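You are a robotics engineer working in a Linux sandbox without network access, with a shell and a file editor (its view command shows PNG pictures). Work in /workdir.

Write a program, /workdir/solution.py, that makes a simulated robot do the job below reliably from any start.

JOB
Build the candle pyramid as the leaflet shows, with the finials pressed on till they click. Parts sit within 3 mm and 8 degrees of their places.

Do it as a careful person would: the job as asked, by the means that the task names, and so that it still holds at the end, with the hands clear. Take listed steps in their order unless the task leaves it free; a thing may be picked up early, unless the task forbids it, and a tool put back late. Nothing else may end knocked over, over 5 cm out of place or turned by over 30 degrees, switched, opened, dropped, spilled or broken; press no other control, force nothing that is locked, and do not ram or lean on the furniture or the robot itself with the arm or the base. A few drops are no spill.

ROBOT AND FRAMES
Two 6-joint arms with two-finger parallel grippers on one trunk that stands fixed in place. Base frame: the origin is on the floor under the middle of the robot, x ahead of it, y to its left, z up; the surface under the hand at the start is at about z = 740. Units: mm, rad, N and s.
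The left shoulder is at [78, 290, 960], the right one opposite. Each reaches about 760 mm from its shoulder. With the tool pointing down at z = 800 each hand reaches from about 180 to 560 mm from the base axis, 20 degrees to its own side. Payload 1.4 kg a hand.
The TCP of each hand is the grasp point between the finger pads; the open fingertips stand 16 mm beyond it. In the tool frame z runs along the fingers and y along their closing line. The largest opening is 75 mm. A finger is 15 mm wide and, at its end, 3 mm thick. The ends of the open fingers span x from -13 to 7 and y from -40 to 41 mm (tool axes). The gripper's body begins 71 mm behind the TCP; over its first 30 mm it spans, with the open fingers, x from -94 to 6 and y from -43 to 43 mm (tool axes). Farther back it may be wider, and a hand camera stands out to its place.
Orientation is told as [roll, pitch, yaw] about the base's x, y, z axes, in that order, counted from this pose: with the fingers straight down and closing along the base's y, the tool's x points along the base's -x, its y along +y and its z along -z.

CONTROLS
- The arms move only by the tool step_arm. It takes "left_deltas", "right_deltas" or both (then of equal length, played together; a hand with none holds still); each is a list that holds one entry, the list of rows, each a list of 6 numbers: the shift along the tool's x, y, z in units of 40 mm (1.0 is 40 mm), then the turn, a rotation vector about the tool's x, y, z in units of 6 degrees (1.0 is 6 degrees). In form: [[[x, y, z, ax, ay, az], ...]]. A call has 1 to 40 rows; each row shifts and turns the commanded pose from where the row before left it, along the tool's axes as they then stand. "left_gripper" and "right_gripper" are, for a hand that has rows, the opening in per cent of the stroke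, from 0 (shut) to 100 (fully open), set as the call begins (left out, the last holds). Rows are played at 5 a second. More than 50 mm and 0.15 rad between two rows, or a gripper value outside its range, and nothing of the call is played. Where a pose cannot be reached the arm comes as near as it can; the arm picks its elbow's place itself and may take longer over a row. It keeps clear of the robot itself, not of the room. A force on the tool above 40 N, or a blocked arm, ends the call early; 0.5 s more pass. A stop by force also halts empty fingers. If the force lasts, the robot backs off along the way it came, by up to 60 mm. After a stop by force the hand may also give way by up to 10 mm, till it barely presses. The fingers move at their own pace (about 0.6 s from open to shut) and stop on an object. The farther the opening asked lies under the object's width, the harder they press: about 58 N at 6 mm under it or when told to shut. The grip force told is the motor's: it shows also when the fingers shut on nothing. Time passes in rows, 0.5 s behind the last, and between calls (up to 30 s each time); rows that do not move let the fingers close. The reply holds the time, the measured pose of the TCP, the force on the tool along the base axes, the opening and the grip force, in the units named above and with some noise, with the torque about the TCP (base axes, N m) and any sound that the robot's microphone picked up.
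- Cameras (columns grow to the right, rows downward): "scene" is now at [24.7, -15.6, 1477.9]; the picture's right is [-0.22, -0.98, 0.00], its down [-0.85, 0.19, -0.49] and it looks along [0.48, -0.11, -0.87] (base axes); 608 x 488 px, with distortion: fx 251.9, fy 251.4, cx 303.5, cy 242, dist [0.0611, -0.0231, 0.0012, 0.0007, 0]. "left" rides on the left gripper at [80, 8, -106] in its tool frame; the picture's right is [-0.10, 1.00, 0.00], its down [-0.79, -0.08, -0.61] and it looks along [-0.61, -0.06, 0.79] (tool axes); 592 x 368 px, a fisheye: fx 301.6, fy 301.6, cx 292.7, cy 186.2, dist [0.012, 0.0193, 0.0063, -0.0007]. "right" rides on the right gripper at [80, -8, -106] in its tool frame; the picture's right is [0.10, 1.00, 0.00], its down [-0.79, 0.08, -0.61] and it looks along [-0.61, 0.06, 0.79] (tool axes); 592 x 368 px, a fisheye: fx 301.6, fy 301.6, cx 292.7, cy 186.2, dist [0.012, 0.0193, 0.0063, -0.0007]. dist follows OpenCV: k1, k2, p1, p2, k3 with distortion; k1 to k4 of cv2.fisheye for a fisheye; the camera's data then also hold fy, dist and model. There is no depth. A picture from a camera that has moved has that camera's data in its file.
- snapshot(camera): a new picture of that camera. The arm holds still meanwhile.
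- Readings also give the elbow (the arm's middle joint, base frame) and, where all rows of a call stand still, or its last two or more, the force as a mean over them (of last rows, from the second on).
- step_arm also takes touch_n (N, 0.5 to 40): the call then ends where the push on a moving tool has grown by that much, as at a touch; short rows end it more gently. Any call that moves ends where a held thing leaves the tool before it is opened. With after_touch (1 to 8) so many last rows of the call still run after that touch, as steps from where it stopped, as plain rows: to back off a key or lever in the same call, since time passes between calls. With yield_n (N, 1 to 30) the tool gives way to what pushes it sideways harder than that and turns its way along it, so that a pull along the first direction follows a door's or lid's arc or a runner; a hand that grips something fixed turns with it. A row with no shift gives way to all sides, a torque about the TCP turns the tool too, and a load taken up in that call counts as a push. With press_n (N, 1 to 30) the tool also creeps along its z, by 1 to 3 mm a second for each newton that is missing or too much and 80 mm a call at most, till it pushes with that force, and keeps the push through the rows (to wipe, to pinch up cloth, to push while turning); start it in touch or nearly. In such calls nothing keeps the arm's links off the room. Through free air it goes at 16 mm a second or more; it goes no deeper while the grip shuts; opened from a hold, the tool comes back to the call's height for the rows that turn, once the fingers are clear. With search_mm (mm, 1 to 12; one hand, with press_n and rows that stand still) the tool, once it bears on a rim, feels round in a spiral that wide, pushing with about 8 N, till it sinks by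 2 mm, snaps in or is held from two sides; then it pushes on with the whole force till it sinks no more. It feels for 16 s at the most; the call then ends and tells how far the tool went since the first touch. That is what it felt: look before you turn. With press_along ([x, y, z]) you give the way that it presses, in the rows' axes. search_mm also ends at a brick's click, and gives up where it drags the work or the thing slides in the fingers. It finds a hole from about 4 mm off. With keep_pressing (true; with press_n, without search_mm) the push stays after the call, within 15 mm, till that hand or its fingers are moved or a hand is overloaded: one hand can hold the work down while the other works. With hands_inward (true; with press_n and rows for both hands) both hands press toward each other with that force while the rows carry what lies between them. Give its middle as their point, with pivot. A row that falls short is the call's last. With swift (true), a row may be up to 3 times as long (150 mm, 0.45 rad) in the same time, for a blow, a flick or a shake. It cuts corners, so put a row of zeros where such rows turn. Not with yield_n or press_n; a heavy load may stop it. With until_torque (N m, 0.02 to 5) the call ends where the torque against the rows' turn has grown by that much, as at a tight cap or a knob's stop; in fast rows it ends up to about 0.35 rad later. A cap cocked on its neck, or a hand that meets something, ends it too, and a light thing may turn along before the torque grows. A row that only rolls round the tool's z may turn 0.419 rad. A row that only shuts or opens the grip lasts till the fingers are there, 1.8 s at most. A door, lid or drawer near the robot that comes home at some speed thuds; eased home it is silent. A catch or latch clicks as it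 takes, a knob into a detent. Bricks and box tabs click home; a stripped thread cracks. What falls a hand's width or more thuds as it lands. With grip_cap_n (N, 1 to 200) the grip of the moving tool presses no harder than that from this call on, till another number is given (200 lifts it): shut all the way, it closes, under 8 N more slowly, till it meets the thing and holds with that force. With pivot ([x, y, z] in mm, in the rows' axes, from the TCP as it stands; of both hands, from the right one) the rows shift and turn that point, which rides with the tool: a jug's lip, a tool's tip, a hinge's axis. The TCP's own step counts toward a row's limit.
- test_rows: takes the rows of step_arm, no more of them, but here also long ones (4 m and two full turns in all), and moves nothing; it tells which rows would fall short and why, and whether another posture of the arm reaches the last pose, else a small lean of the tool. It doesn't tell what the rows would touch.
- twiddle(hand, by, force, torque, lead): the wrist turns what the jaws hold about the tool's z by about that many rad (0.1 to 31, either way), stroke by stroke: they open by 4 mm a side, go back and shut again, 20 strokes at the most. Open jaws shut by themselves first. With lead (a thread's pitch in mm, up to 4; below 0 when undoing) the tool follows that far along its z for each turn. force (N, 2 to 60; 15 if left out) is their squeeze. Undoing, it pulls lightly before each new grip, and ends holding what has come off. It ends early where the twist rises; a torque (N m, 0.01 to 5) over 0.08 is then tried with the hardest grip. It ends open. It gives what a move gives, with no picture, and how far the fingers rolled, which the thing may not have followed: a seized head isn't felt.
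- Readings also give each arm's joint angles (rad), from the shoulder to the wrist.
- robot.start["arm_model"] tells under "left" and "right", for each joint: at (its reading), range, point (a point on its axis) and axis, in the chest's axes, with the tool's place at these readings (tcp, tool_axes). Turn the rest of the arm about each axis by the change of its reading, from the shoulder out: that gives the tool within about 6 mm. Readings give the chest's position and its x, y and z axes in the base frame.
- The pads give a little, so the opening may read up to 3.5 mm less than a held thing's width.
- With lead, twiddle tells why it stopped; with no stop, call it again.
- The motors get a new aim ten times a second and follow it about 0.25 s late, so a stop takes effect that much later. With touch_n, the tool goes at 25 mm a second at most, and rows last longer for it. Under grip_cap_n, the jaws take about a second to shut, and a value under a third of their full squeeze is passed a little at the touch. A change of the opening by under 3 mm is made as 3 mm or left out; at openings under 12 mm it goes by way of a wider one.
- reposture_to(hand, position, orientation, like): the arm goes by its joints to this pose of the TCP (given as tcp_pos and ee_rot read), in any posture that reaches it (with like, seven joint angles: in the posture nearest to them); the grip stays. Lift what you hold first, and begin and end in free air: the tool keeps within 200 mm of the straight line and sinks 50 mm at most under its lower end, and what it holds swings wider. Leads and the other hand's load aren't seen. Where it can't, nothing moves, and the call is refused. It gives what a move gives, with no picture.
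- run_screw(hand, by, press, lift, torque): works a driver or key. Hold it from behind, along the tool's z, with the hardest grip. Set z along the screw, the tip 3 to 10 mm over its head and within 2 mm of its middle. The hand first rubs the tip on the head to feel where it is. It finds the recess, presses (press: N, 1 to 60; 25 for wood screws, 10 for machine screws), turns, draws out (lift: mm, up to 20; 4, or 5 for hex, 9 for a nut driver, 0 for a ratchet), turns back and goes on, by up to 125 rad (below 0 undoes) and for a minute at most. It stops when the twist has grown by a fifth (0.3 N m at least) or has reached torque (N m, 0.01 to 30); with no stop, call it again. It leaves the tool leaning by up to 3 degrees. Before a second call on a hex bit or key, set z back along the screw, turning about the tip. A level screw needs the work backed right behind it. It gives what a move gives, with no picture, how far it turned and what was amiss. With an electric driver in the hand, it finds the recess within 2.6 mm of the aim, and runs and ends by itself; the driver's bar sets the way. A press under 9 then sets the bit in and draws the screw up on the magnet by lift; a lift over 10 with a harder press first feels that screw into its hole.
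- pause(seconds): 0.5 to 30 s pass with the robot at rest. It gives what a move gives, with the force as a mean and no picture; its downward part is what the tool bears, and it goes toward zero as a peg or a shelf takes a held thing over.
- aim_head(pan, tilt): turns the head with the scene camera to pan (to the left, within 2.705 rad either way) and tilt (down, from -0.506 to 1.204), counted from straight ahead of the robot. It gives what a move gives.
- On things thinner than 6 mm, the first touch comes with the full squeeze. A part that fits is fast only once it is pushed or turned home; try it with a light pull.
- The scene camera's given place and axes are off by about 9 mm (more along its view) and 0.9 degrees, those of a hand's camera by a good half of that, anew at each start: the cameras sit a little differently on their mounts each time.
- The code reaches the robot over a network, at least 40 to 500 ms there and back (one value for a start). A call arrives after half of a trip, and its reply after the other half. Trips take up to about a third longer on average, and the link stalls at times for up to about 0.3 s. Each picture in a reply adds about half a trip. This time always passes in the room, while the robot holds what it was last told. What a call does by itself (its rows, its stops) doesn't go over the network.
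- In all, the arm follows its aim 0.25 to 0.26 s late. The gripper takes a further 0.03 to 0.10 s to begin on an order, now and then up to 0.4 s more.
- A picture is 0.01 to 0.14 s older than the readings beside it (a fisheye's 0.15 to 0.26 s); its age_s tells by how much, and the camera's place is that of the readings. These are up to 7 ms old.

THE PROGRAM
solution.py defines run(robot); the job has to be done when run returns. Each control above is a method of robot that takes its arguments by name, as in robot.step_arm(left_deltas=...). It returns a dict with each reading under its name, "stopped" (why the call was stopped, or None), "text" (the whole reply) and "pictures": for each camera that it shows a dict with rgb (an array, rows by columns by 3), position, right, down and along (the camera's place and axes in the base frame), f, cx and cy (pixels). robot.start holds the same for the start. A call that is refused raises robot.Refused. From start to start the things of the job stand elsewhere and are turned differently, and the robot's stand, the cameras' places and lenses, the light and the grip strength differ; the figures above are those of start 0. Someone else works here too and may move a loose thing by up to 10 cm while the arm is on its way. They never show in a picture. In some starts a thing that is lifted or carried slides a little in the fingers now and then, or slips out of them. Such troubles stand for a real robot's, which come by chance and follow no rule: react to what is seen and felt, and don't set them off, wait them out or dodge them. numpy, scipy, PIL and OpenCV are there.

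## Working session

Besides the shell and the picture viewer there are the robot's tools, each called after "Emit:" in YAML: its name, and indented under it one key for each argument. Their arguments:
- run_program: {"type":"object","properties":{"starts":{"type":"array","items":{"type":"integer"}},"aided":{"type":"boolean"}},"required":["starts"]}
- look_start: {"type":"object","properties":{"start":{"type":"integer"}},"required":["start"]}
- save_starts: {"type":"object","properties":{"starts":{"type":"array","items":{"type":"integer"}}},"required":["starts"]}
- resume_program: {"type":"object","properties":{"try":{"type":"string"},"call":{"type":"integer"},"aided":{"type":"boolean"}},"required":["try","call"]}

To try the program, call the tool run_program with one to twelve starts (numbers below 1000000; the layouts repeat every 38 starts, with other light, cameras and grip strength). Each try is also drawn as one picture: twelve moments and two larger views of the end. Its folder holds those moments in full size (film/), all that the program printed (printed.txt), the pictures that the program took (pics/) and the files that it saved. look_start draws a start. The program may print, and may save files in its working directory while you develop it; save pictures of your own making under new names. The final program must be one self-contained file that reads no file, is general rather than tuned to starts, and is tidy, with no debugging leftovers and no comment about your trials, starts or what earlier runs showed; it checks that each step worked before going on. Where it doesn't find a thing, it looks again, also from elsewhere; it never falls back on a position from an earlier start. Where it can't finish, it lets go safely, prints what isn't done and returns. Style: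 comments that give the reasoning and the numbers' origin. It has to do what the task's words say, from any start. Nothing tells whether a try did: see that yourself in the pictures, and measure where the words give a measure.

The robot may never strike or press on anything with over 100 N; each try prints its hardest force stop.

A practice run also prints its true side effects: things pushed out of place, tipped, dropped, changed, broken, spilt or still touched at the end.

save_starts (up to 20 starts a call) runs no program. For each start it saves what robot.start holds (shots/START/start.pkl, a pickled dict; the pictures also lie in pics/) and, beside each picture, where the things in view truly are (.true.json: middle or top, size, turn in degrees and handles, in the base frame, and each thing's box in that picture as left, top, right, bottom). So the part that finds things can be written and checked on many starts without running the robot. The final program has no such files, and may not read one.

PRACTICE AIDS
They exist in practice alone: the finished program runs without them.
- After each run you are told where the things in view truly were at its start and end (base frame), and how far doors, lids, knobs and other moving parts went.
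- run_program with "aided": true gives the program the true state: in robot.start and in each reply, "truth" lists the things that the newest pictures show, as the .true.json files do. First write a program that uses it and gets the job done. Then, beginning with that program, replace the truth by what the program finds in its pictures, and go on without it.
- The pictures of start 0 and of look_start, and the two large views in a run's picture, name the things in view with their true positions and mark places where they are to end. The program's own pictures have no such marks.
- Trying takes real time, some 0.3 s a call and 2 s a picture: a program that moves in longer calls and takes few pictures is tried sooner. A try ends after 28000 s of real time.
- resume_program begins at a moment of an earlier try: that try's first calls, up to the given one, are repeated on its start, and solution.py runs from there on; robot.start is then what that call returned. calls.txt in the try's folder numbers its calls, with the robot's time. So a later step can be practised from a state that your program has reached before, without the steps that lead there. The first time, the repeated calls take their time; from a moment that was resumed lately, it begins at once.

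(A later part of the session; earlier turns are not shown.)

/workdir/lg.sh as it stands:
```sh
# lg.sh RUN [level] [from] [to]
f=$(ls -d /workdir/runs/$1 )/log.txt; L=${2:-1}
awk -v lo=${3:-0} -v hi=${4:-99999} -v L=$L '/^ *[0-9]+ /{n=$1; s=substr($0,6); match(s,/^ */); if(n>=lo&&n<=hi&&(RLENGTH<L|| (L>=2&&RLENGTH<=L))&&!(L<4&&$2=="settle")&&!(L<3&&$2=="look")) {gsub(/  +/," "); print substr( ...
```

```bash
cd /workdir && bash lg.sh 041_start48 3 45 610 | grep -v "look\|push\|observer\|at grasp\|fallen" | cut -c1-130 | head -230
```

```text
 45 find leaflet 0.68/0.00@[680, -84, 877] 0.68/0.00@[679, -84, 877]
 45 find candle 0.91/0.00@[249, 233, 777] 0.85/0.00@[249, 281, 777] 0.84/0.00@[249, 185, 777] 0.77/0.00@[249, 137, 777] 0.13/0.00@
 45 find pillar 0.70/0.00@[304, 137, 823] 0.63/0.00@[304, 185, 823] 0.62/0.00@[303, 281, 822] 0.61/0.00@[304, 234, 823] 0.15/0.00@
 45 find fan shaft 0.60/0.00@[251, -133, 825] 0.13/0.00@[249, 57, 825]
 45 find tree 0.73/0.64@[291, -116, 767] 0.69/0.66@[312, 13, 767] 0.61/0.57@[193, 189, 767] 0.62/0.47@[193, -293, 767]
 45 find finial 0.86/0.69@[249, -250, 748] 0.74/0.79@[574, 59, 748] 0.79/0.71@[270, -208, 748] 0.65/0.56@[195, -4, 749] 0.47/0.46@
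 45 CHECKPOINT survey t=93 cpu=29 mem=229
 45 FETCH turntable for [436.46 13.01 763.21] cost 1.87
 45 pick [ 357.92 -198.72 753.4 ] tilt 0 right 0.94 [ 0.33 0.26 -0.91]
 53 opening 16.70 18 [ 8.48 0.35 26.66]
 55 deliver SEAT [436.4 13.02 776.61] 0.86 [ 0.37 0.21 -0.91]
 74 miss [-0.37 -0.58] h 4.63 [-0.51 -0.41 0. ]
 80 miss [-0.43 0.03] h 4.73 [-0.3 -0.43 -0. ]
 81 dipped [-0.96 -0.42 -2.4 ]
 83 seen [-0.42 -0.2 -2.3 ]
 84 lowered [0.85 0.94 5.65]
 89 RESULT [0.09 0.12 0.61] 0.03
 90 CHECKPOINT turntable t=199 cpu=47 mem=325
 90 FETCH tree for [466.8 13.02 764.43] cost 2.04
 90 pick [311.73 12.65 767.17] tilt 0 left 1.08 [ 0.27 -0.32 -0.91]
 102 opening 19.30 21 [11.58 0.52 31.39]
 104 deliver SEAT [466.66 13.01 791.42] 1.02 [ 0.44 0.01 -0.9 ]
 120 miss [-0.4 0.16] h 5.38 [ 0.1 -0.81 -0. ]
 121 dipped [-0.63 0.25 -1.48]
 122 dipped [-0.69 0.88 -3.65]
 124 seen [-0.11 0.17 -3.48]
 129 RESULT [ 0.07 -0. 0.68] 0.55
 131 CHECKPOINT tree t=283 cpu=58 mem=325
 131 FETCH tree for [437.49 -17.72 764.59] cost 5.49
 131 pick [ 290.99 -116.03 767.2 ] tilt 0 right 2.83 [-0.49 -0.09 -0.87]
 141 opening 19.30 21 [-10.57 -0.44 30.08]
 143 deliver SEAT [437.82 -17.89 791.63] 1.84 [-0.23 0.55 -0.8 ]
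 157 miss [-0.41 -0.55] h 6.77 [-1.16 -0.12 -0. ]
 160 miss [-0.18 -0.47] h 5.12 [-1.4 -0.31 -0. ]
 161 dipped [-0.18 -0.24 -0.05]
 162 dipped [-0.47 -0.31 -0.09]
 164 seen [2.16 0.23 0.49]
 174 miss [ 0.72 -0.19] h 2.53 [ 0.64 -1.34 0. ]
 182 miss [0.43 0.61] h 4.52 [ 0.29 0.19 -0. ]
 185 miss [-1.01 -0.76] h 6.01 [-0.7 1.53 -0. ]
 193 miss [-0.36 -0.1 ] h 5.24 [0.44 0.26 0. ]
 194 dipped [-0.5 -0.2 -0.14]
 195 dipped [-0.84 0.1 -0.03]
 197 seen [-0.2 0.3 -0.5]
 202 miss [-0.36 -0.55] h 4.99 [ 0.84 0.05 -0. ]
 205 miss [-0.19 0.43] h 5.76 [ 1.46 0.17 -0. ]
 206 dipped [-0.31 0.69 0.17]
 207 dipped [-0.54 0.88 0.4 ]
 209 seen [0.6 1.28 0.5 ]
 214 miss [-0.63 -0.49] h 4.91 [ 0. -0.46 -0. ]
 220 miss [ 0.98 -0.04] h 4.74 [ 0.2 -0.72 0. ]
 224 miss [-0.83 0.11] h 5.49 [ 0.4 -0.07 0. ]
 231 miss [ 0.44 -0.63] h 4.64 [-0.19 -0.54 -0. ]
 234 miss [ 0.03 -0.2 ] h 5.40 [ 0.19 -0.33 0. ]
 235 dipped [-0.36 -0.32 0.5 ]
 236 dipped [-0.62 0.05 0.62]
 238 seen [ 0.37 0.52 -0.12]
 239 TROUBLE the tree does not go in
 243 deliver station [351.87 17.5 791.59] 1.38 [-0.26 0.23 -0.94]
 257 RESULT [ 3.33 -2.05 -2.99] 19.98
 258 FETCH tree for [439.7 42.85 764.61] cost 2.74
 258 pick [354.9 15.98 788.99] tilt 20 right 1.31 [-0.03 0.19 -0.98]
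 262 TROUBLE the tree lies otherwise than it seemed
 264 FETCH tree for [440.59 41.74 764.63] cost 2.20
 264 pick [357.85 11.87 790.06] tilt 2 left 0.89 [ 0.29 -0.27 -0.92]
 274 opening 19.50 21 [12.07 -0.62 31.73]
 276 deliver SEAT [441.3 42.94 791.94] 1.99 [-0.17 -0.39 -0.91]
 291 miss [0.09 1.03] h 5.16 [ 0.42 -0.92 -0. ]
 298 miss [-0.54 -0.49] h 3.39 [-0. -0.82 -0. ]
 302 miss [-0.17 -0.09] h 3.92 [-0.05 -0.93 -0. ]
 303 dipped [-1.81 0.2 -2.41]
 305 seen [-0.81 -0.15 -2.51]
 310 RESULT [-0.65 -0.2 -0.1 ] 0.41
 312 CHECKPOINT tree t=601 cpu=102 mem=344
 312 FETCH tree for [435.6 -17.37 764.5 ] cost 6.01
 312 pick [ 193.26 -293.42 767.19] tilt 1 right 3.14 [-0.44 -0.25 -0.86]
 322 TROUBLE the tree is not between the fingers
 324 FETCH tree for [435.6 -17.58 764.21] cost 6.43
 324 pick [ 194.78 -292.91 767.21] tilt 1 right 3.43 [-0.44 0.25 -0.86]
 333 opening 19.50 21 [-11.05 0.22 28.24]
 335 deliver SEAT [435.74 -17.74 791.36] 5.87 [-0.14 0.48 -0.87]
 353 miss [-0.35 -0.01] h 5.24 [-0.46 -0.06 -0. ]
 354 dipped [-2.34 -0.5 -4.34]
 356 seen [ 0.62 -3.18 -2.88]
 361 miss [-1.01 0.84] h 5.66 [ 0.8 -0.09 -0. ]
 365 miss [ 0. -0.11] h 4.56 [-0.06 -0.26 -0. ]
 366 dipped [0.42 0.13 1.17]
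 367 dipped [0.28 0.17 1.25]
 369 seen [0.78 0.21 1.27]
 374 miss [ 0.27 -0.18] h 4.94 [ 0.18 -0.55 0. ]
 375 dipped [0.62 0.47 1.07]
 376 dipped [0.52 0.71 1.29]
 378 seen [1.09 0.43 1.17]
 382 miss [-0.2 -0.11] h 5.35 [ 0.09 -0.77 0. ]
 383 dipped [0.13 0.14 1.22]
 384 dipped [0.03 0.08 1.15]
 386 seen [0.41 0.11 1.53]
 387 TROUBLE the tree does not go in
 390 deliver SEAT [433.63 -17.31 790.99] 10.40 [-0.17 0.62 -0.77]
 404 miss [-0.3 -0.07] h 3.69 [-0.34 -0.34 -0. ]
 405 dipped [-0.41 0.24 0.85]
 406 dipped [-0.54 0.3 0.77]
 408 seen [0.31 0.2 1.88]
 412 miss [0.47 0.46] h 5.58 [ 0.3 -0.61 0. ]
 418 miss [-0.28 0.01] h 5.15 [ 0.03 -0.39 0. ]
 419 dipped [-0.45 0.5 1.06]
 420 dipped [-0.76 0.75 0.98]
 422 seen [0.2 0.19 1.39]
 428 miss [-0.68 -0.1 ] h 4.42 [0.36 0.19 0. ]
 431 miss [-0.13 0.77] h 4.14 [ 2.06 0.39 -0. ]
 436 miss [-0.4 -0.45] h 2.86 [-1.01 0.82 -0. ]
 437 dipped [-0.07 -0.06 0.99]
 438 dipped [-0.15 0.03 1.07]
 440 seen [ 0.01 -0.48 1.3 ]
 445 miss [-0.27 -0.19] h 5.83 [-0.96 0.55 0. ]
 446 dipped [-0.42 0.14 0.94]
 447 dipped [-0.55 0.75 0.89]
 449 seen [-0.4 0.54 1.06]
 450 TROUBLE the tree does not go in
 451 deliver station [445.19 -72.41 790.55] 1.50 [ 0.2 -0.3 -0.93]
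 471 RESULT [-2.02 1.55 -3.35] 15.44
 511 FETCH tree for [431.67 -16.07 764.21] cost 2.42
 511 pick [442.4 -68.43 787.36] tilt 12 right 1.19 [ 0.25 0. -0.97]
 522 opening 19.30 21 [10.67 0.08 29.52]
 524 deliver SEAT [431.89 -15.5 791.55] 1.10 [ 0.18 0.39 -0.9 ]
 544 miss [-0.54 -0.39] h 4.96 [-0.1 -0.32 0. ]
 547 miss [-0.44 -0.36] h 4.99 [-0.04 -0.41 0. ]
 548 dipped [-1.51 -0.82 -2.67]
 550 seen [ 0.22 -1.24 -2.08]
 555 RESULT [-0.08 0.05 0.1 ] 0.19
 557 CHECKPOINT tree t=1035 cpu=142 mem=344
 557 FETCH tree for [409.22 21. 764.61] cost 10.61
 557 pick [194.43 188.2 767.26] tilt 0 left 6.12 [ 0.08 -0.01 -1. ]
 562 TROUBLE the tree is not where it was seen
 603 find tree 0.60/0.35@[195, 188, 767]
 603 FETCH tree for [408.84 20.93 764.35] cost 14.66
 603 pick [194.97 188.46 767.24] tilt 0 left 6.17 [ 0.08 -0.01 -1. ]
 606 TROUBLE the tree lies otherwise than it seemed
 608 FETCH tree for [408.84 20.93 764.35] cost inf
 608 TROUBLE no part for this step can be got at
<run_path>.Trouble: no part for this step can be got at
RuntimeError: stop
```

```bash
cd /workdir && grep "look" runs/041_start48/log.txt | awk '($1>=150&&$1<=200)||($1>=350&&$1<=390)||$1>=557' | cut -c1-110; cat lk2.py
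```

```text
 151   look 19 lo90 ba71 tu75 tr67 | lo70 cr52 ba60 tu65 tr52 arm [-0.4 -1.5  1.7]
 157   look 20 lo86 ba68 tu76 tr68 | lo68 cr67 ba60 tu61 tr66 arm [-0.3  0.1  0. ]
 160   look 21 lo86 ba67 tu77 tr67 | lo69 cr65 ba60 tu63 tr74 arm [ 0.1 -0.2 -0.3]
 164   look 22 lo87 ba54 tu48 tr65 | lo69 cr64 ba53 tu27 tr60 arm [ 0.7  0.2 -0.2]
 174   look 23 lo86 ba68 tu76 tr69 | lo69 cr65 ba63 tu65 tr32 arm [-1.2 -1.5  0.4]
 182   look 24 lo85 ba64 tu74 tr70 | lo62 cr63 ba63 tu60 tr32 arm [0.2 0.3 0.1]
 185   look 25 lo86 ba65 tu75 tr69 | lo68 cr66 ba63 tu64 tr49 arm [0.2 0.3 0. ]
 193   look 26 lo85 ba66 tu74 tr68 | lo69 cr61 ba63 tu65 tr48 arm [-0.1 -0.5 -0.2]
 197   look 27 lo85 ba58 tu59 tr66 | lo67 cr69 ba58 tu59 tr45 arm [ 0.2 -0.   0.1]
 353   look 55 lo87 ba71 tu67 tr60 | lo97 cr67 ba68 tu63 tr70 arm [-0.1 -0.4  0. ]
 356   look 56 lo87 ba72 tu67 tr43 | lo97 cr77 ba68 tu67 tr58 arm [ 0.1 -0.1  0. ]
 361   look 57 lo86 ba70 tu69 tr62 | lo97 cr75 ba66 tu66 tr54 arm [-0.1 -0.7  0.3]
 365   look 58 lo85 ba71 tu68 tr57 | lo97 cr75 ba66 tu66 tr48 arm [-0.2  0.1  0.2]
 369   look 59 lo85 ba66 tu68 tr55 | lo97 cr74 ba63 tu66 tr52 arm [ 0.5  0.1 -0.2]
 374   look 60 lo86 ba68 tu69 tr59 | lo97 cr76 ba66 tu64 tr50 arm [-0.5 -0.   0.2]
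 378   look 61 lo85 ba65 tu62 tr57 | lo97 cr75 ba61 tu64 tr52 arm [ 0.2  0.1 -0.4]
 382   look 62 lo86 ba69 tu70 tr59 | lo97 cr74 ba67 tu68 tr50 arm [-0.4 -0.1  0.5]
 386   look 63 lo86 ba68 tu70 tr58 | lo97 cr75 ba66 tu69 tr54 arm [ 0.5  0.1 -0.3]
 562   look 86 wi86 lo87 tr38 arm [2.5 1.6 0.1]
 606   look 87 wi89 lo87 tr37 arm [1.9 2.  0.1]
import sys,cv2,glob,numpy as np
ims=[]
for x in sys.argv[1:]:
    run,ns=x.split(':')
    for n in ns.split(','):
        im=cv2.imread('/workdir/runs/%s/look%03d.jpg'%(run,int(n))); ims+=[im[:,k:k+600].copy() for k in range(0,im.shape[1],600)]; cv2.putText(ims[-1],run[9:]+':'+n,(5,35),0,1.2,(0,255,255),3)
c=min(len(ims),3 if len(ims) in(3,5,6,9) else 4 if len(ims)>6 else 2); ims+=[0*ims[0]]*(-len(ims)%c); S=np.vstack([np.hstack(ims[k:k+c]) for k in range(0,len(ims),c)])
f=min(1,1500/S.shape[1],1130/S.shape[0]); cv2.imwrite('/workdir/tmp/a.png',cv2.resize(S,None,fx=f,fy=f,interpolation=cv2.INTER_AREA))
```

```bash
cd /workdir && python lk2.py 041_start48:21,26,58,86,87
```

```text
(no output)
```

View /workdir/tmp/a.png

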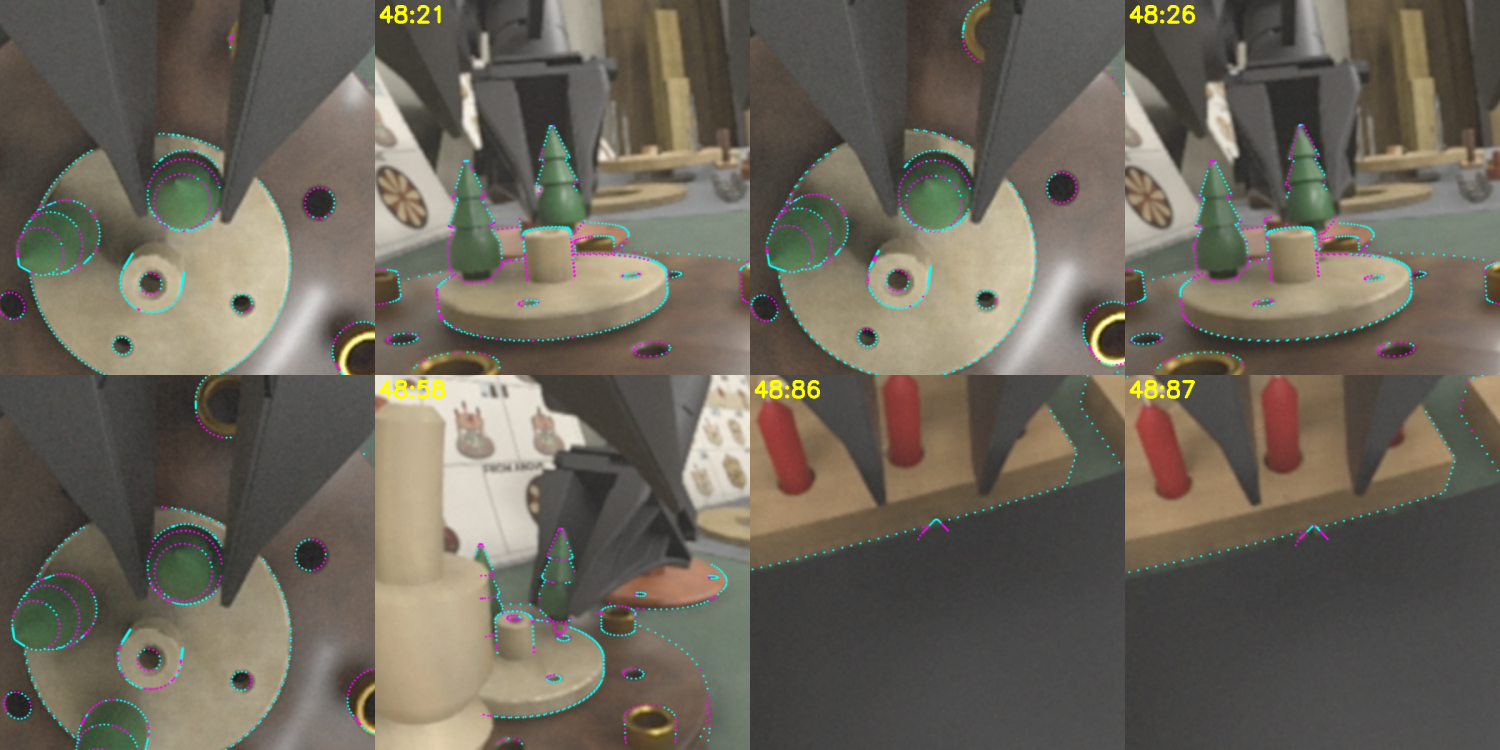

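```bash
cd /workdir && cat tmp/q2.py; cat ins.py | head -40; python tmp/q2.py 041
```

```text
import re,glob,collections,numpy as np,sys
Q=collections.defaultdict(list)
for f in sorted(glob.glob('/workdir/runs/%s_*/log.txt'%(sys.argv[1] if len(sys.argv)>1 else '03[5-9]'))):
    L=[l for l in open(f).read().split('\n') if 'settle' not in l]; kind=None; cur=None
    for l,n in zip(L,L[1:]):
        if 'deliver SEAT' in l: cur=dict(own=[],seen=0,looks=0,obs=[])
        m=re.search(r'look (\d+) ([^|]*)(\| (.*))? arm',l)
        if cur is not None and m and 'miss' in n and m[2].split():
            kind=m[2].split()[-1][:2]; cur['looks']+=1; cur['own'].append('ba' in m[2]); cur['obs'].append(l.count('|'))
        if cur is not None and '  seen' in l: cur['seen']+=1
        if cur is not None and ('RESULT' in l or 'TROUBLE' in l):
            if cur['own']: Q[kind,cur['own'][0],cur['obs'][0]].append((cur['looks'],cur['seen'],'TROUBLE' in l))
            cur=None
for k in sorted(Q): a=np.array(Q[k]); print(k,len(a),a.mean(0).round(2),np.bincount(a[:,1]))
import sys,glob,re,numpy as np
R={}
for f in sorted(glob.glob(f'/workdir/runs/{sys.argv[1]}*/log.txt')):
    s=f.split('start')[1].split('/')[0]; cur=None; kind='?'
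    for l in open(f):
        w=l.split(); v=[float(x) for x in re.findall(r'-?\d+\.\d*',l)]
        if len(w)<2: continue
        if w[1] in('FETCH','CLEAR'): kind=w[2]
        if w[1]=='deliver' and w[2]=='SEAT': cur=[s+':']; R.setdefault(kind,[]).append(cur)
        if cur is None: continue
        if w[1]=='miss': cur.append('.')
        if w[1]=='dipped': cur.append('v')
        if w[1]=='seen': cur.append('%.1f/%.1f'%(-v[2],np.hypot(*v[:2])))
        if w[1]=='lowered': cur.append('L%.0f/%.0f'%(v[2],np.hypot(*v[:2])))
        if w[1]=='RESULT': cur.append('' if np.linalg.norm(v[:3])<2.5 else 'BAD%.0f'%v[2]); cur=None
        if w[1]=='TROUBLE': cur.append('T'); cur=None
for k,v in R.items():
    if len(sys.argv)<3 or k in sys.argv[2:]: print(k,' '.join(''.join(c) for c in v))
('ba', True, 1) 3 [2. 1. 0.] [0 3]
('ca', True, 1) 38 [1.82 1.08 0.03] [ 0 37  0  0  1]
('cr', True, 1) 9 [1.67 1.   0.  ] [0 9]
('fa', False, 2) 7 [5.57 2.29 0.  ] [0 0 6 0 1]
('fa', True, 1) 1 [4. 2. 0.] [0 0 1]
('fi', True, 1) 35 [2.29 1.14 0.06] [ 0 32  2  0  1]
('pi', False, 2) 7 [2.71 1.   0.  ] [0 7]
('pi', True, 1) 35 [1.63 1.03 0.  ] [ 0 34  1]
('tr', True, 1) 46 [2.35 1.24 0.07] [ 0 41  2  0  3]
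('tu', True, 1) 12 [1.33 1.   0.  ] [ 0 12]
('va', True, 1) 8 [1.12 1.   0.  ] [0 8]
```

```bash
cd /workdir && n=$(grep "CHECKPOINT crown" runs/041_start46/log.txt | awk '{print $1}'); bash lg.sh 041_start46 3 $n 2000 | grep -v "look\|push\|observer\|fallen" | cut -c1-140 | head -190
```

```text
 904 CHECKPOINT crown t=2184 cpu=644 mem=356
 904 FETCH finial for [578.17 -9.91 878.99] cost 5.16
 904 pick [431.6 90.53 748.39] tilt 95 left 2.87 [-0.25 -0.43 -0.87]
 913 TROUBLE the finial is not between the fingers
 915 FETCH finial for [577.63 -9.66 878.8 ] cost 5.46
 915 pick [ 519.82 -260.4 748.4 ] tilt 95 right 3.48 [ 0.2 -0.46 -0.87]
 925 at grasp [0.09 0.15 1.19]
 926 opening 16.60 18.00 [ 8.92 -2.68 16.45]
 928 deliver SEAT [577.81 -9.74 894.2 ] 1.35 [ 0.66 0.65 -0.38]
 940 miss [1.16 0.27] h 5.27 [-0.45 0.99 -0. ]
 943 miss [-0.19 -0.48] h 3.13 [-0.78 1.56 -0. ]
 944 dipped [-0.64 -1.51 -5.75]
 946 seen [-0.93 -0.84 -6. ]
 949 HEARD snap None
 955 RESULT [-0.05 -0.04 0.03] 0.73
 956 CHECKPOINT finial t=2313 cpu=654 mem=356
 956 FETCH finial for [533.6 60.9 879.07] cost 7.65
 956 pick [481.51 230.51 748.49] tilt 95 left 2.32 [ 0.64 -0.09 -0.77]
 965 at grasp [0.21 0.73 0.58]
 966 opening 16.60 18.00 [-7.18 -1.16 18.99]
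 968 deliver SEAT [533.29 61.32 894.98] 3.51 [ 0.03 -0.8 -0.6 ]
 983 miss [0.03 0.31] h 5.61 [1.27 0.8 0. ]
 984 dipped [-0.64 0.21 -3.11]
 986 seen [-0.27 0.21 -2.69]
 989 HEARD snap None
 995 RESULT [ 0.02 -0.01 0.04] 0.57
 996 CHECKPOINT finial t=2408 cpu=662 mem=356
 996 FETCH finial for [509.75 -51.02 880.64] cost 9.26
 996 pick [415.93 -53.64 748.77] tilt 94 right 4.65 [ 0.75 -0.11 -0.65]
1009 at grasp [-0.64 0.07 -0.17]
1010 opening 16.60 18.00 [-6.2 -0.25 19.02]
1012 deliver SEAT [507.74 -53.43 895.47] 2.88 [-0.05 0.71 -0.71]
1028 miss [0.44 3.94] h 6.27 [12.3 -0.16 -0. ]
1031 miss [ 1.33 -0.31] h 5.72 [ 0.74 -0.13 0. ]
1037 miss [-0.22 -0.24] h 5.88 [0.81 0.23 0. ]
1038 dipped [-0.62 1.19 1.35]
1039 dipped [-0.92 1.64 1.61]
1041 seen [-0.6 0.2 0.55]
1047 miss [-0.48 1.22] h 6.03 [-0.05 0.59 -0. ]
1050 miss [ 0.28 -0.4 ] h 4.51 [-1. 0.32 -0. ]
1051 dipped [0.19 1.48 2.43]
1052 dipped [-0.46 2.73 2.5 ]
1054 seen [ 0.05 0.85 -0.57]
1059 miss [-0.08 2.39] h 4.99 [-1.06 -0.27 -0. ]
1067 miss [-0.14 0.1 ] h 6.47 [-1.25 -0.06 -0. ]
1068 dipped [-0.84 1.56 1.25]
1069 dipped [-1.4 3.44 1.42]
1071 seen [-1.32 4.27 0.13]
1081 miss [ 0.38 -1.54] h 5.84 [0.05 0.19 0. ]
1084 miss [0.33 0.18] h 1.49 [ 1. 1.33 -0. ]
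1085 dipped [-0.64 1.93 0.29]
1086 dipped [-1.11 3.15 0.79]
1088 seen [-1.17 4.15 -0.25]
1089 TROUBLE the finial does not go in
1092 deliver SEAT [508.5 -54.3 896.38] 3.62 [ 0.43 -0.27 -0.86]
1109 miss [-3.37 0.21] h 8.38 [-0.44 -0.38 0. ]
1114 miss [0.02 0.14] h 4.39 [-0.09 -0.47 -0. ]
1115 dipped [0.63 0.27 4.08]
1116 dipped [ 1.34 -1.62 4.18]
1118 seen [ 0.69 -0.45 5.41]
1119 TROUBLE the finial has slid in the fingers
1122 TROUBLE there is no place for the part as it is held
1122 deliver station [ 466.26 -248.15 757.08] 0.85 [ 0.5 -0. -0.87]
1165 gone finial [431.89 90.53 748.37] 0.01
1165 find finial 0.85/0.77@[475, 166, 748] 0.57/0.46@[424, 404, 748]
1165 FETCH finial for [506.9 -52.27 880.62] cost 4.25
1165 pick [474.74 165.95 748.45] tilt 95 left 2.16 [-0.17 -0.3 -0.94]
1173 at grasp [-0.02 0.49 0.56]
1174 opening 16.60 18.00 [10.14 -0.43 14.22]
1176 deliver SEAT [507.08 -52.29 896.02] 1.32 [ 0.76 -0.6 -0.23]
1195 miss [-0.26 0.74] h 3.12 [ 0.01 -0.49 0. ]
1203 miss [-0.43 -0.37] h 4.25 [-0.09 -0.54 0. ]
1204 dipped [-0.64 -0.19 -1.29]
1205 dipped [-0.75 -0.38 -1.28]
1207 seen [-0.45 -0.05 -1.18]
1211 HEARD snap None
1217 RESULT [-0.04 0.04 0.02] 0.48
1218 CHECKPOINT finial t=2908 cpu=702 mem=356
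1218 FETCH finial for [463.55 15.78 880.9 ] cost 5.91
1218 pick [ 465.71 -242.65 754. ] tilt 70 right 1.53 [ 0.42 -0.09 -0.9 ]
1224 TROUBLE the finial lies otherwise than it seemed
<run_path>.Trouble: the finial lies otherwise than it seemed
RuntimeError: stop
```

```bash
cd /workdir && grep "look" runs/041_start46/log.txt | awk '($1>=1009&&$1<=1120)' | cut -c1-110 | head -12; bash lg.sh 041_start46 3 45 330 | grep -v "look\|push\|observer\|fallen\|base move\|miss\|dipped\|seen" | cut -c1-140 | head -70
```

```text
1012   look 151 lo93 ba79 fi72 arm [-0.9 -3.9 -0.1]
1020   look 152 lo85 ba67 cr69 pi0 fi65 | ba62 cr47 pi82 fi62 arm [2.3 7.6 4. ]
1028   look 153 lo89 ba66 cr72 pi28 fi64 | ba62 cr47 pi81 fi31 arm [-0.1 -0.2 -0.7]
1031   look 154 lo88 ba69 cr73 fi63 | ba62 cr47 pi83 fi49 arm [-0.9  1.1  0.8]
1037   look 155 lo90 ba68 cr70 fi63 | ba63 cr47 pi83 fi50 arm [-0.3  0.4  0.2]
1041   look 156 lo89 ba67 cr72 fi60 | ba61 cr46 pi71 fi42 arm [-0.7  0.3 -0.4]
1047   look 157 lo89 ba67 cr75 fi64 | ba62 cr46 pi80 fi42 arm [ 0.7 -0.1  0.3]
1050   look 158 lo90 ba67 cr78 fi62 | ba63 cr46 pi82 fi45 arm [-0.   0.2 -0.1]
1054   look 159 lo89 ba60 cr73 fi62 | ba61 cr46 pi70 fi39 arm [-1.4 -0.  -0.5]
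1059   look 160 lo89 ba66 cr76 fi64 | ba60 cr45 pi82 fi40 arm [1.3 0.6 1. ]
1067   look 161 lo89 ba63 cr75 fi65 | ba61 cr46 pi82 fi42 arm [ 0.2 -0.2  0.2]
1071   look 162 lo89 ba64 cr77 fi63 | ba63 cr45 pi79 fi38 arm [ 0.7  0.2 -0. ]
 45 find leaflet 0.66/0.00@[828, 26, 877] 0.65/0.00@[824, 24, 877]
 45 find candle 0.91/0.00@[351, 236, 777] 0.91/0.00@[348, 188, 777] 0.81/0.00@[354, 333, 777] 0.78/0.00@[352, 284, 777] 0.16/0.00@[404, 235,
 45 find pillar 0.66/0.00@[403, 187, 823] 0.65/0.00@[407, 331, 822] 0.62/0.00@[405, 236, 822] 0.58/0.00@[406, 283, 822] 0.21/0.00@[351, 284,
 45 find fan shaft 0.62/0.00@[367, -127, 825] 0.17/0.00@[362, 63, 825]
 45 find tree 0.75/0.65@[313, -15, 767] 0.72/0.65@[425, -92, 767] 0.69/0.60@[329, -82, 767] 0.69/0.53@[383, -298, 767]
 45 find finial 0.81/0.75@[482, 230, 748] 0.86/0.70@[520, -261, 748] 0.78/0.77@[673, 3, 748] 0.77/0.78@[424, -53, 748] 0.52/0.38@[426, 526, 
 45 CHECKPOINT survey t=111 cpu=31 mem=229
 45 CLEAR turntable [ 490. -180. 753.]
 45 pick [ 489.95 -179.72 753.39] tilt 0 right 0.91 [ 0.33 0.1 -0.94]
 51 at grasp [ 0.68 -0.37 -0.21]
 52 opening 16.60 18 [ 7.71 0.77 27.13]
 54 deliver station [ 436. -216. 753.4] 0.85 [ 0.33 0.05 -0.94]
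 75 at grasp [ 0.49 -0.55 0.26]
 76 opening 20.20 20.50 [-36.41 -52.48 66.58]
 81 base now [532.28 -65.34 740.24] 28.93
 81 CLEAR finial [673. 3. 748.]
 81 pick [672.53 2.67 748.39] tilt 95 left 19.43 [ 0.67 -0.37 -0.64]
 91 at grasp [-0.83 0.13 -0.49]
 92 opening 30.20 30.80 [ -4.97 -12.89 17.61]
 94 deliver station [444. 92. 748.43] 1.62 [-0.08 -0.33 -0.94]
 102 HEARD None stopped in row 5 (left hand): the held thing left the tool; the commanded pose is now the measured one
 102 TROUBLE the left arm stopped: stopped in row 5 (left hand): the held thing left the tool; the commanded pose is now the measured one
 104 pin left [-0.08 0.11 0.17 0.04 0.02 -0.01] None
 105 TROUBLE2 the finial has left the fingers
 134 find finial 0.85/0.81@[432, 91, 748] 0.53/0.45@[476, 521, 748]
 141 at grasp [-0.07 -0.83 0.53]
 142 opening 20.50 20.50 [-47.8 -27.69 74.64]
 147 base now [524.14 -25.54 740.24] 33.70
 156 at grasp [-0.12 -0.54 -0.08]
 157 opening 20.20 20.50 [ 7.66 78.97 43.21]
 162 base now [522.07 3.4 740.16] 31.82
 162 FETCH turntable for [522.19 3.37 763.36] cost 1.98
 162 pick [ 437.89 -217.01 753.69] tilt 0 right 0.98 [ 0.64 -0.02 -0.77]
 175 at grasp [ 0.78 -0.1 0.38]
 176 opening 16.60 18 [15.47 0.74 23.62]
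 178 deliver SEAT [520.23 3.35 776.68] 0.85 [ 0.56 0.33 -0.76]
 207 RESULT [-0.46 -0.3 0.16] 0.46
 209 CHECKPOINT turntable t=643 cpu=552 mem=356
 209 CLEAR finial [422. -54. 748.]
 209 pick [421.69 -54.47 748.42] tilt 95 left 15.52 [-0.36 -0.35 -0.87]
 217 TROUBLE the finial lies otherwise than it seemed
 219 FETCH tree for [546.31 18.02 764.39] cost 2.31
 219 pick [ 381.42 -300.39 767.22] tilt 0 right 0.94 [ 0.64 0. -0.77]
 231 at grasp [ 0.06 0.11 -0.74]
 232 opening 19.40 21 [16.91 -0.04 26.19]
 234 deliver SEAT [543.52 18.55 791.57] 1.13 [ 0.54 0.35 -0.76]
 271 RESULT [-0.15 -0.06 0.53] 0.17
 272 CHECKPOINT tree t=796 cpu=566 mem=356
 272 FETCH tree for [536.08 -22.61 764.79] cost 3.58
 272 pick [423.96 -91.28 767.19] tilt 0 left 1.78 [ 0.36 -0.61 -0.71]
 288 at grasp [ 0.75 -0.65 -0.03]
 289 opening 19.40 21 [19.9 -0.35 24.2 ]
 291 deliver SEAT [536.64 -22.91 791.45] 1.34 [ 0.64 -0.32 -0.7 ]
 320 RESULT [-0.1 0.09 0.27] 0.34
 324 CHECKPOINT tree t=920 cpu=574 mem=356
 324 FETCH tree for [504.95 27.94 765.18] cost 2.85
 324 pick [312.24 -14.29 767.24] tilt 1 left 1.74 [ 0.33 -0.37 -0.87]
<run_path>.Trouble: the finial lies otherwise than it seemed
RuntimeError: stop
```

```bash
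cd /workdir && python lk2.py 041_start46:152,153,155,162; bash lg.sh 041_start46 5 1012 1032 | cut -c1-120
```

```text
1012 look 151 lo93 ba79 fi72 arm [-0.9 -3.9 -0.1]
1012 deliver SEAT [507.74 -53.43 895.47] 2.88 [-0.05 0.71 -0.71]
1014 settle 0 [ 0.48 1.21 -0.06] [ 0.13 -0.28 0.07]
1017 settle 2 [-0.12 0.94 -1.31] [ 0.87 0.2 -0.26]
1017 observer [-174.79 46.84 38.46] 0.26 531 386
1020 look 152 lo85 ba67 cr69 pi0 fi65 | ba62 cr47 pi82 fi62 arm [2.3 7.6 4. ]
1023 settle 3 [0.84 0.47 0.14] [ 0.39 0.5 -0.16]
1026 settle 2 [-0.3 -0.44 -1.14] [ 0.87 -0.1 0.07]
1028 look 153 lo89 ba66 cr72 pi28 fi64 | ba62 cr47 pi81 fi31 arm [-0.1 -0.2 -0.7]
1028 miss [0.44 3.94] h 6.27 [12.3 -0.16 -0. ]
1029 settle 1 [-0.45 -0.29 -1.08] [ 0.56 -0.19 0.08]
1031 look 154 lo88 ba69 cr73 fi63 | ba62 cr47 pi83 fi49 arm [-0.9 1.1 0.8]
1031 miss [ 1.33 -0.31] h 5.72 [ 0.74 -0.13 0. ]
<run_path>.Trouble: the finial lies otherwise than it seemed
RuntimeError: stop
```

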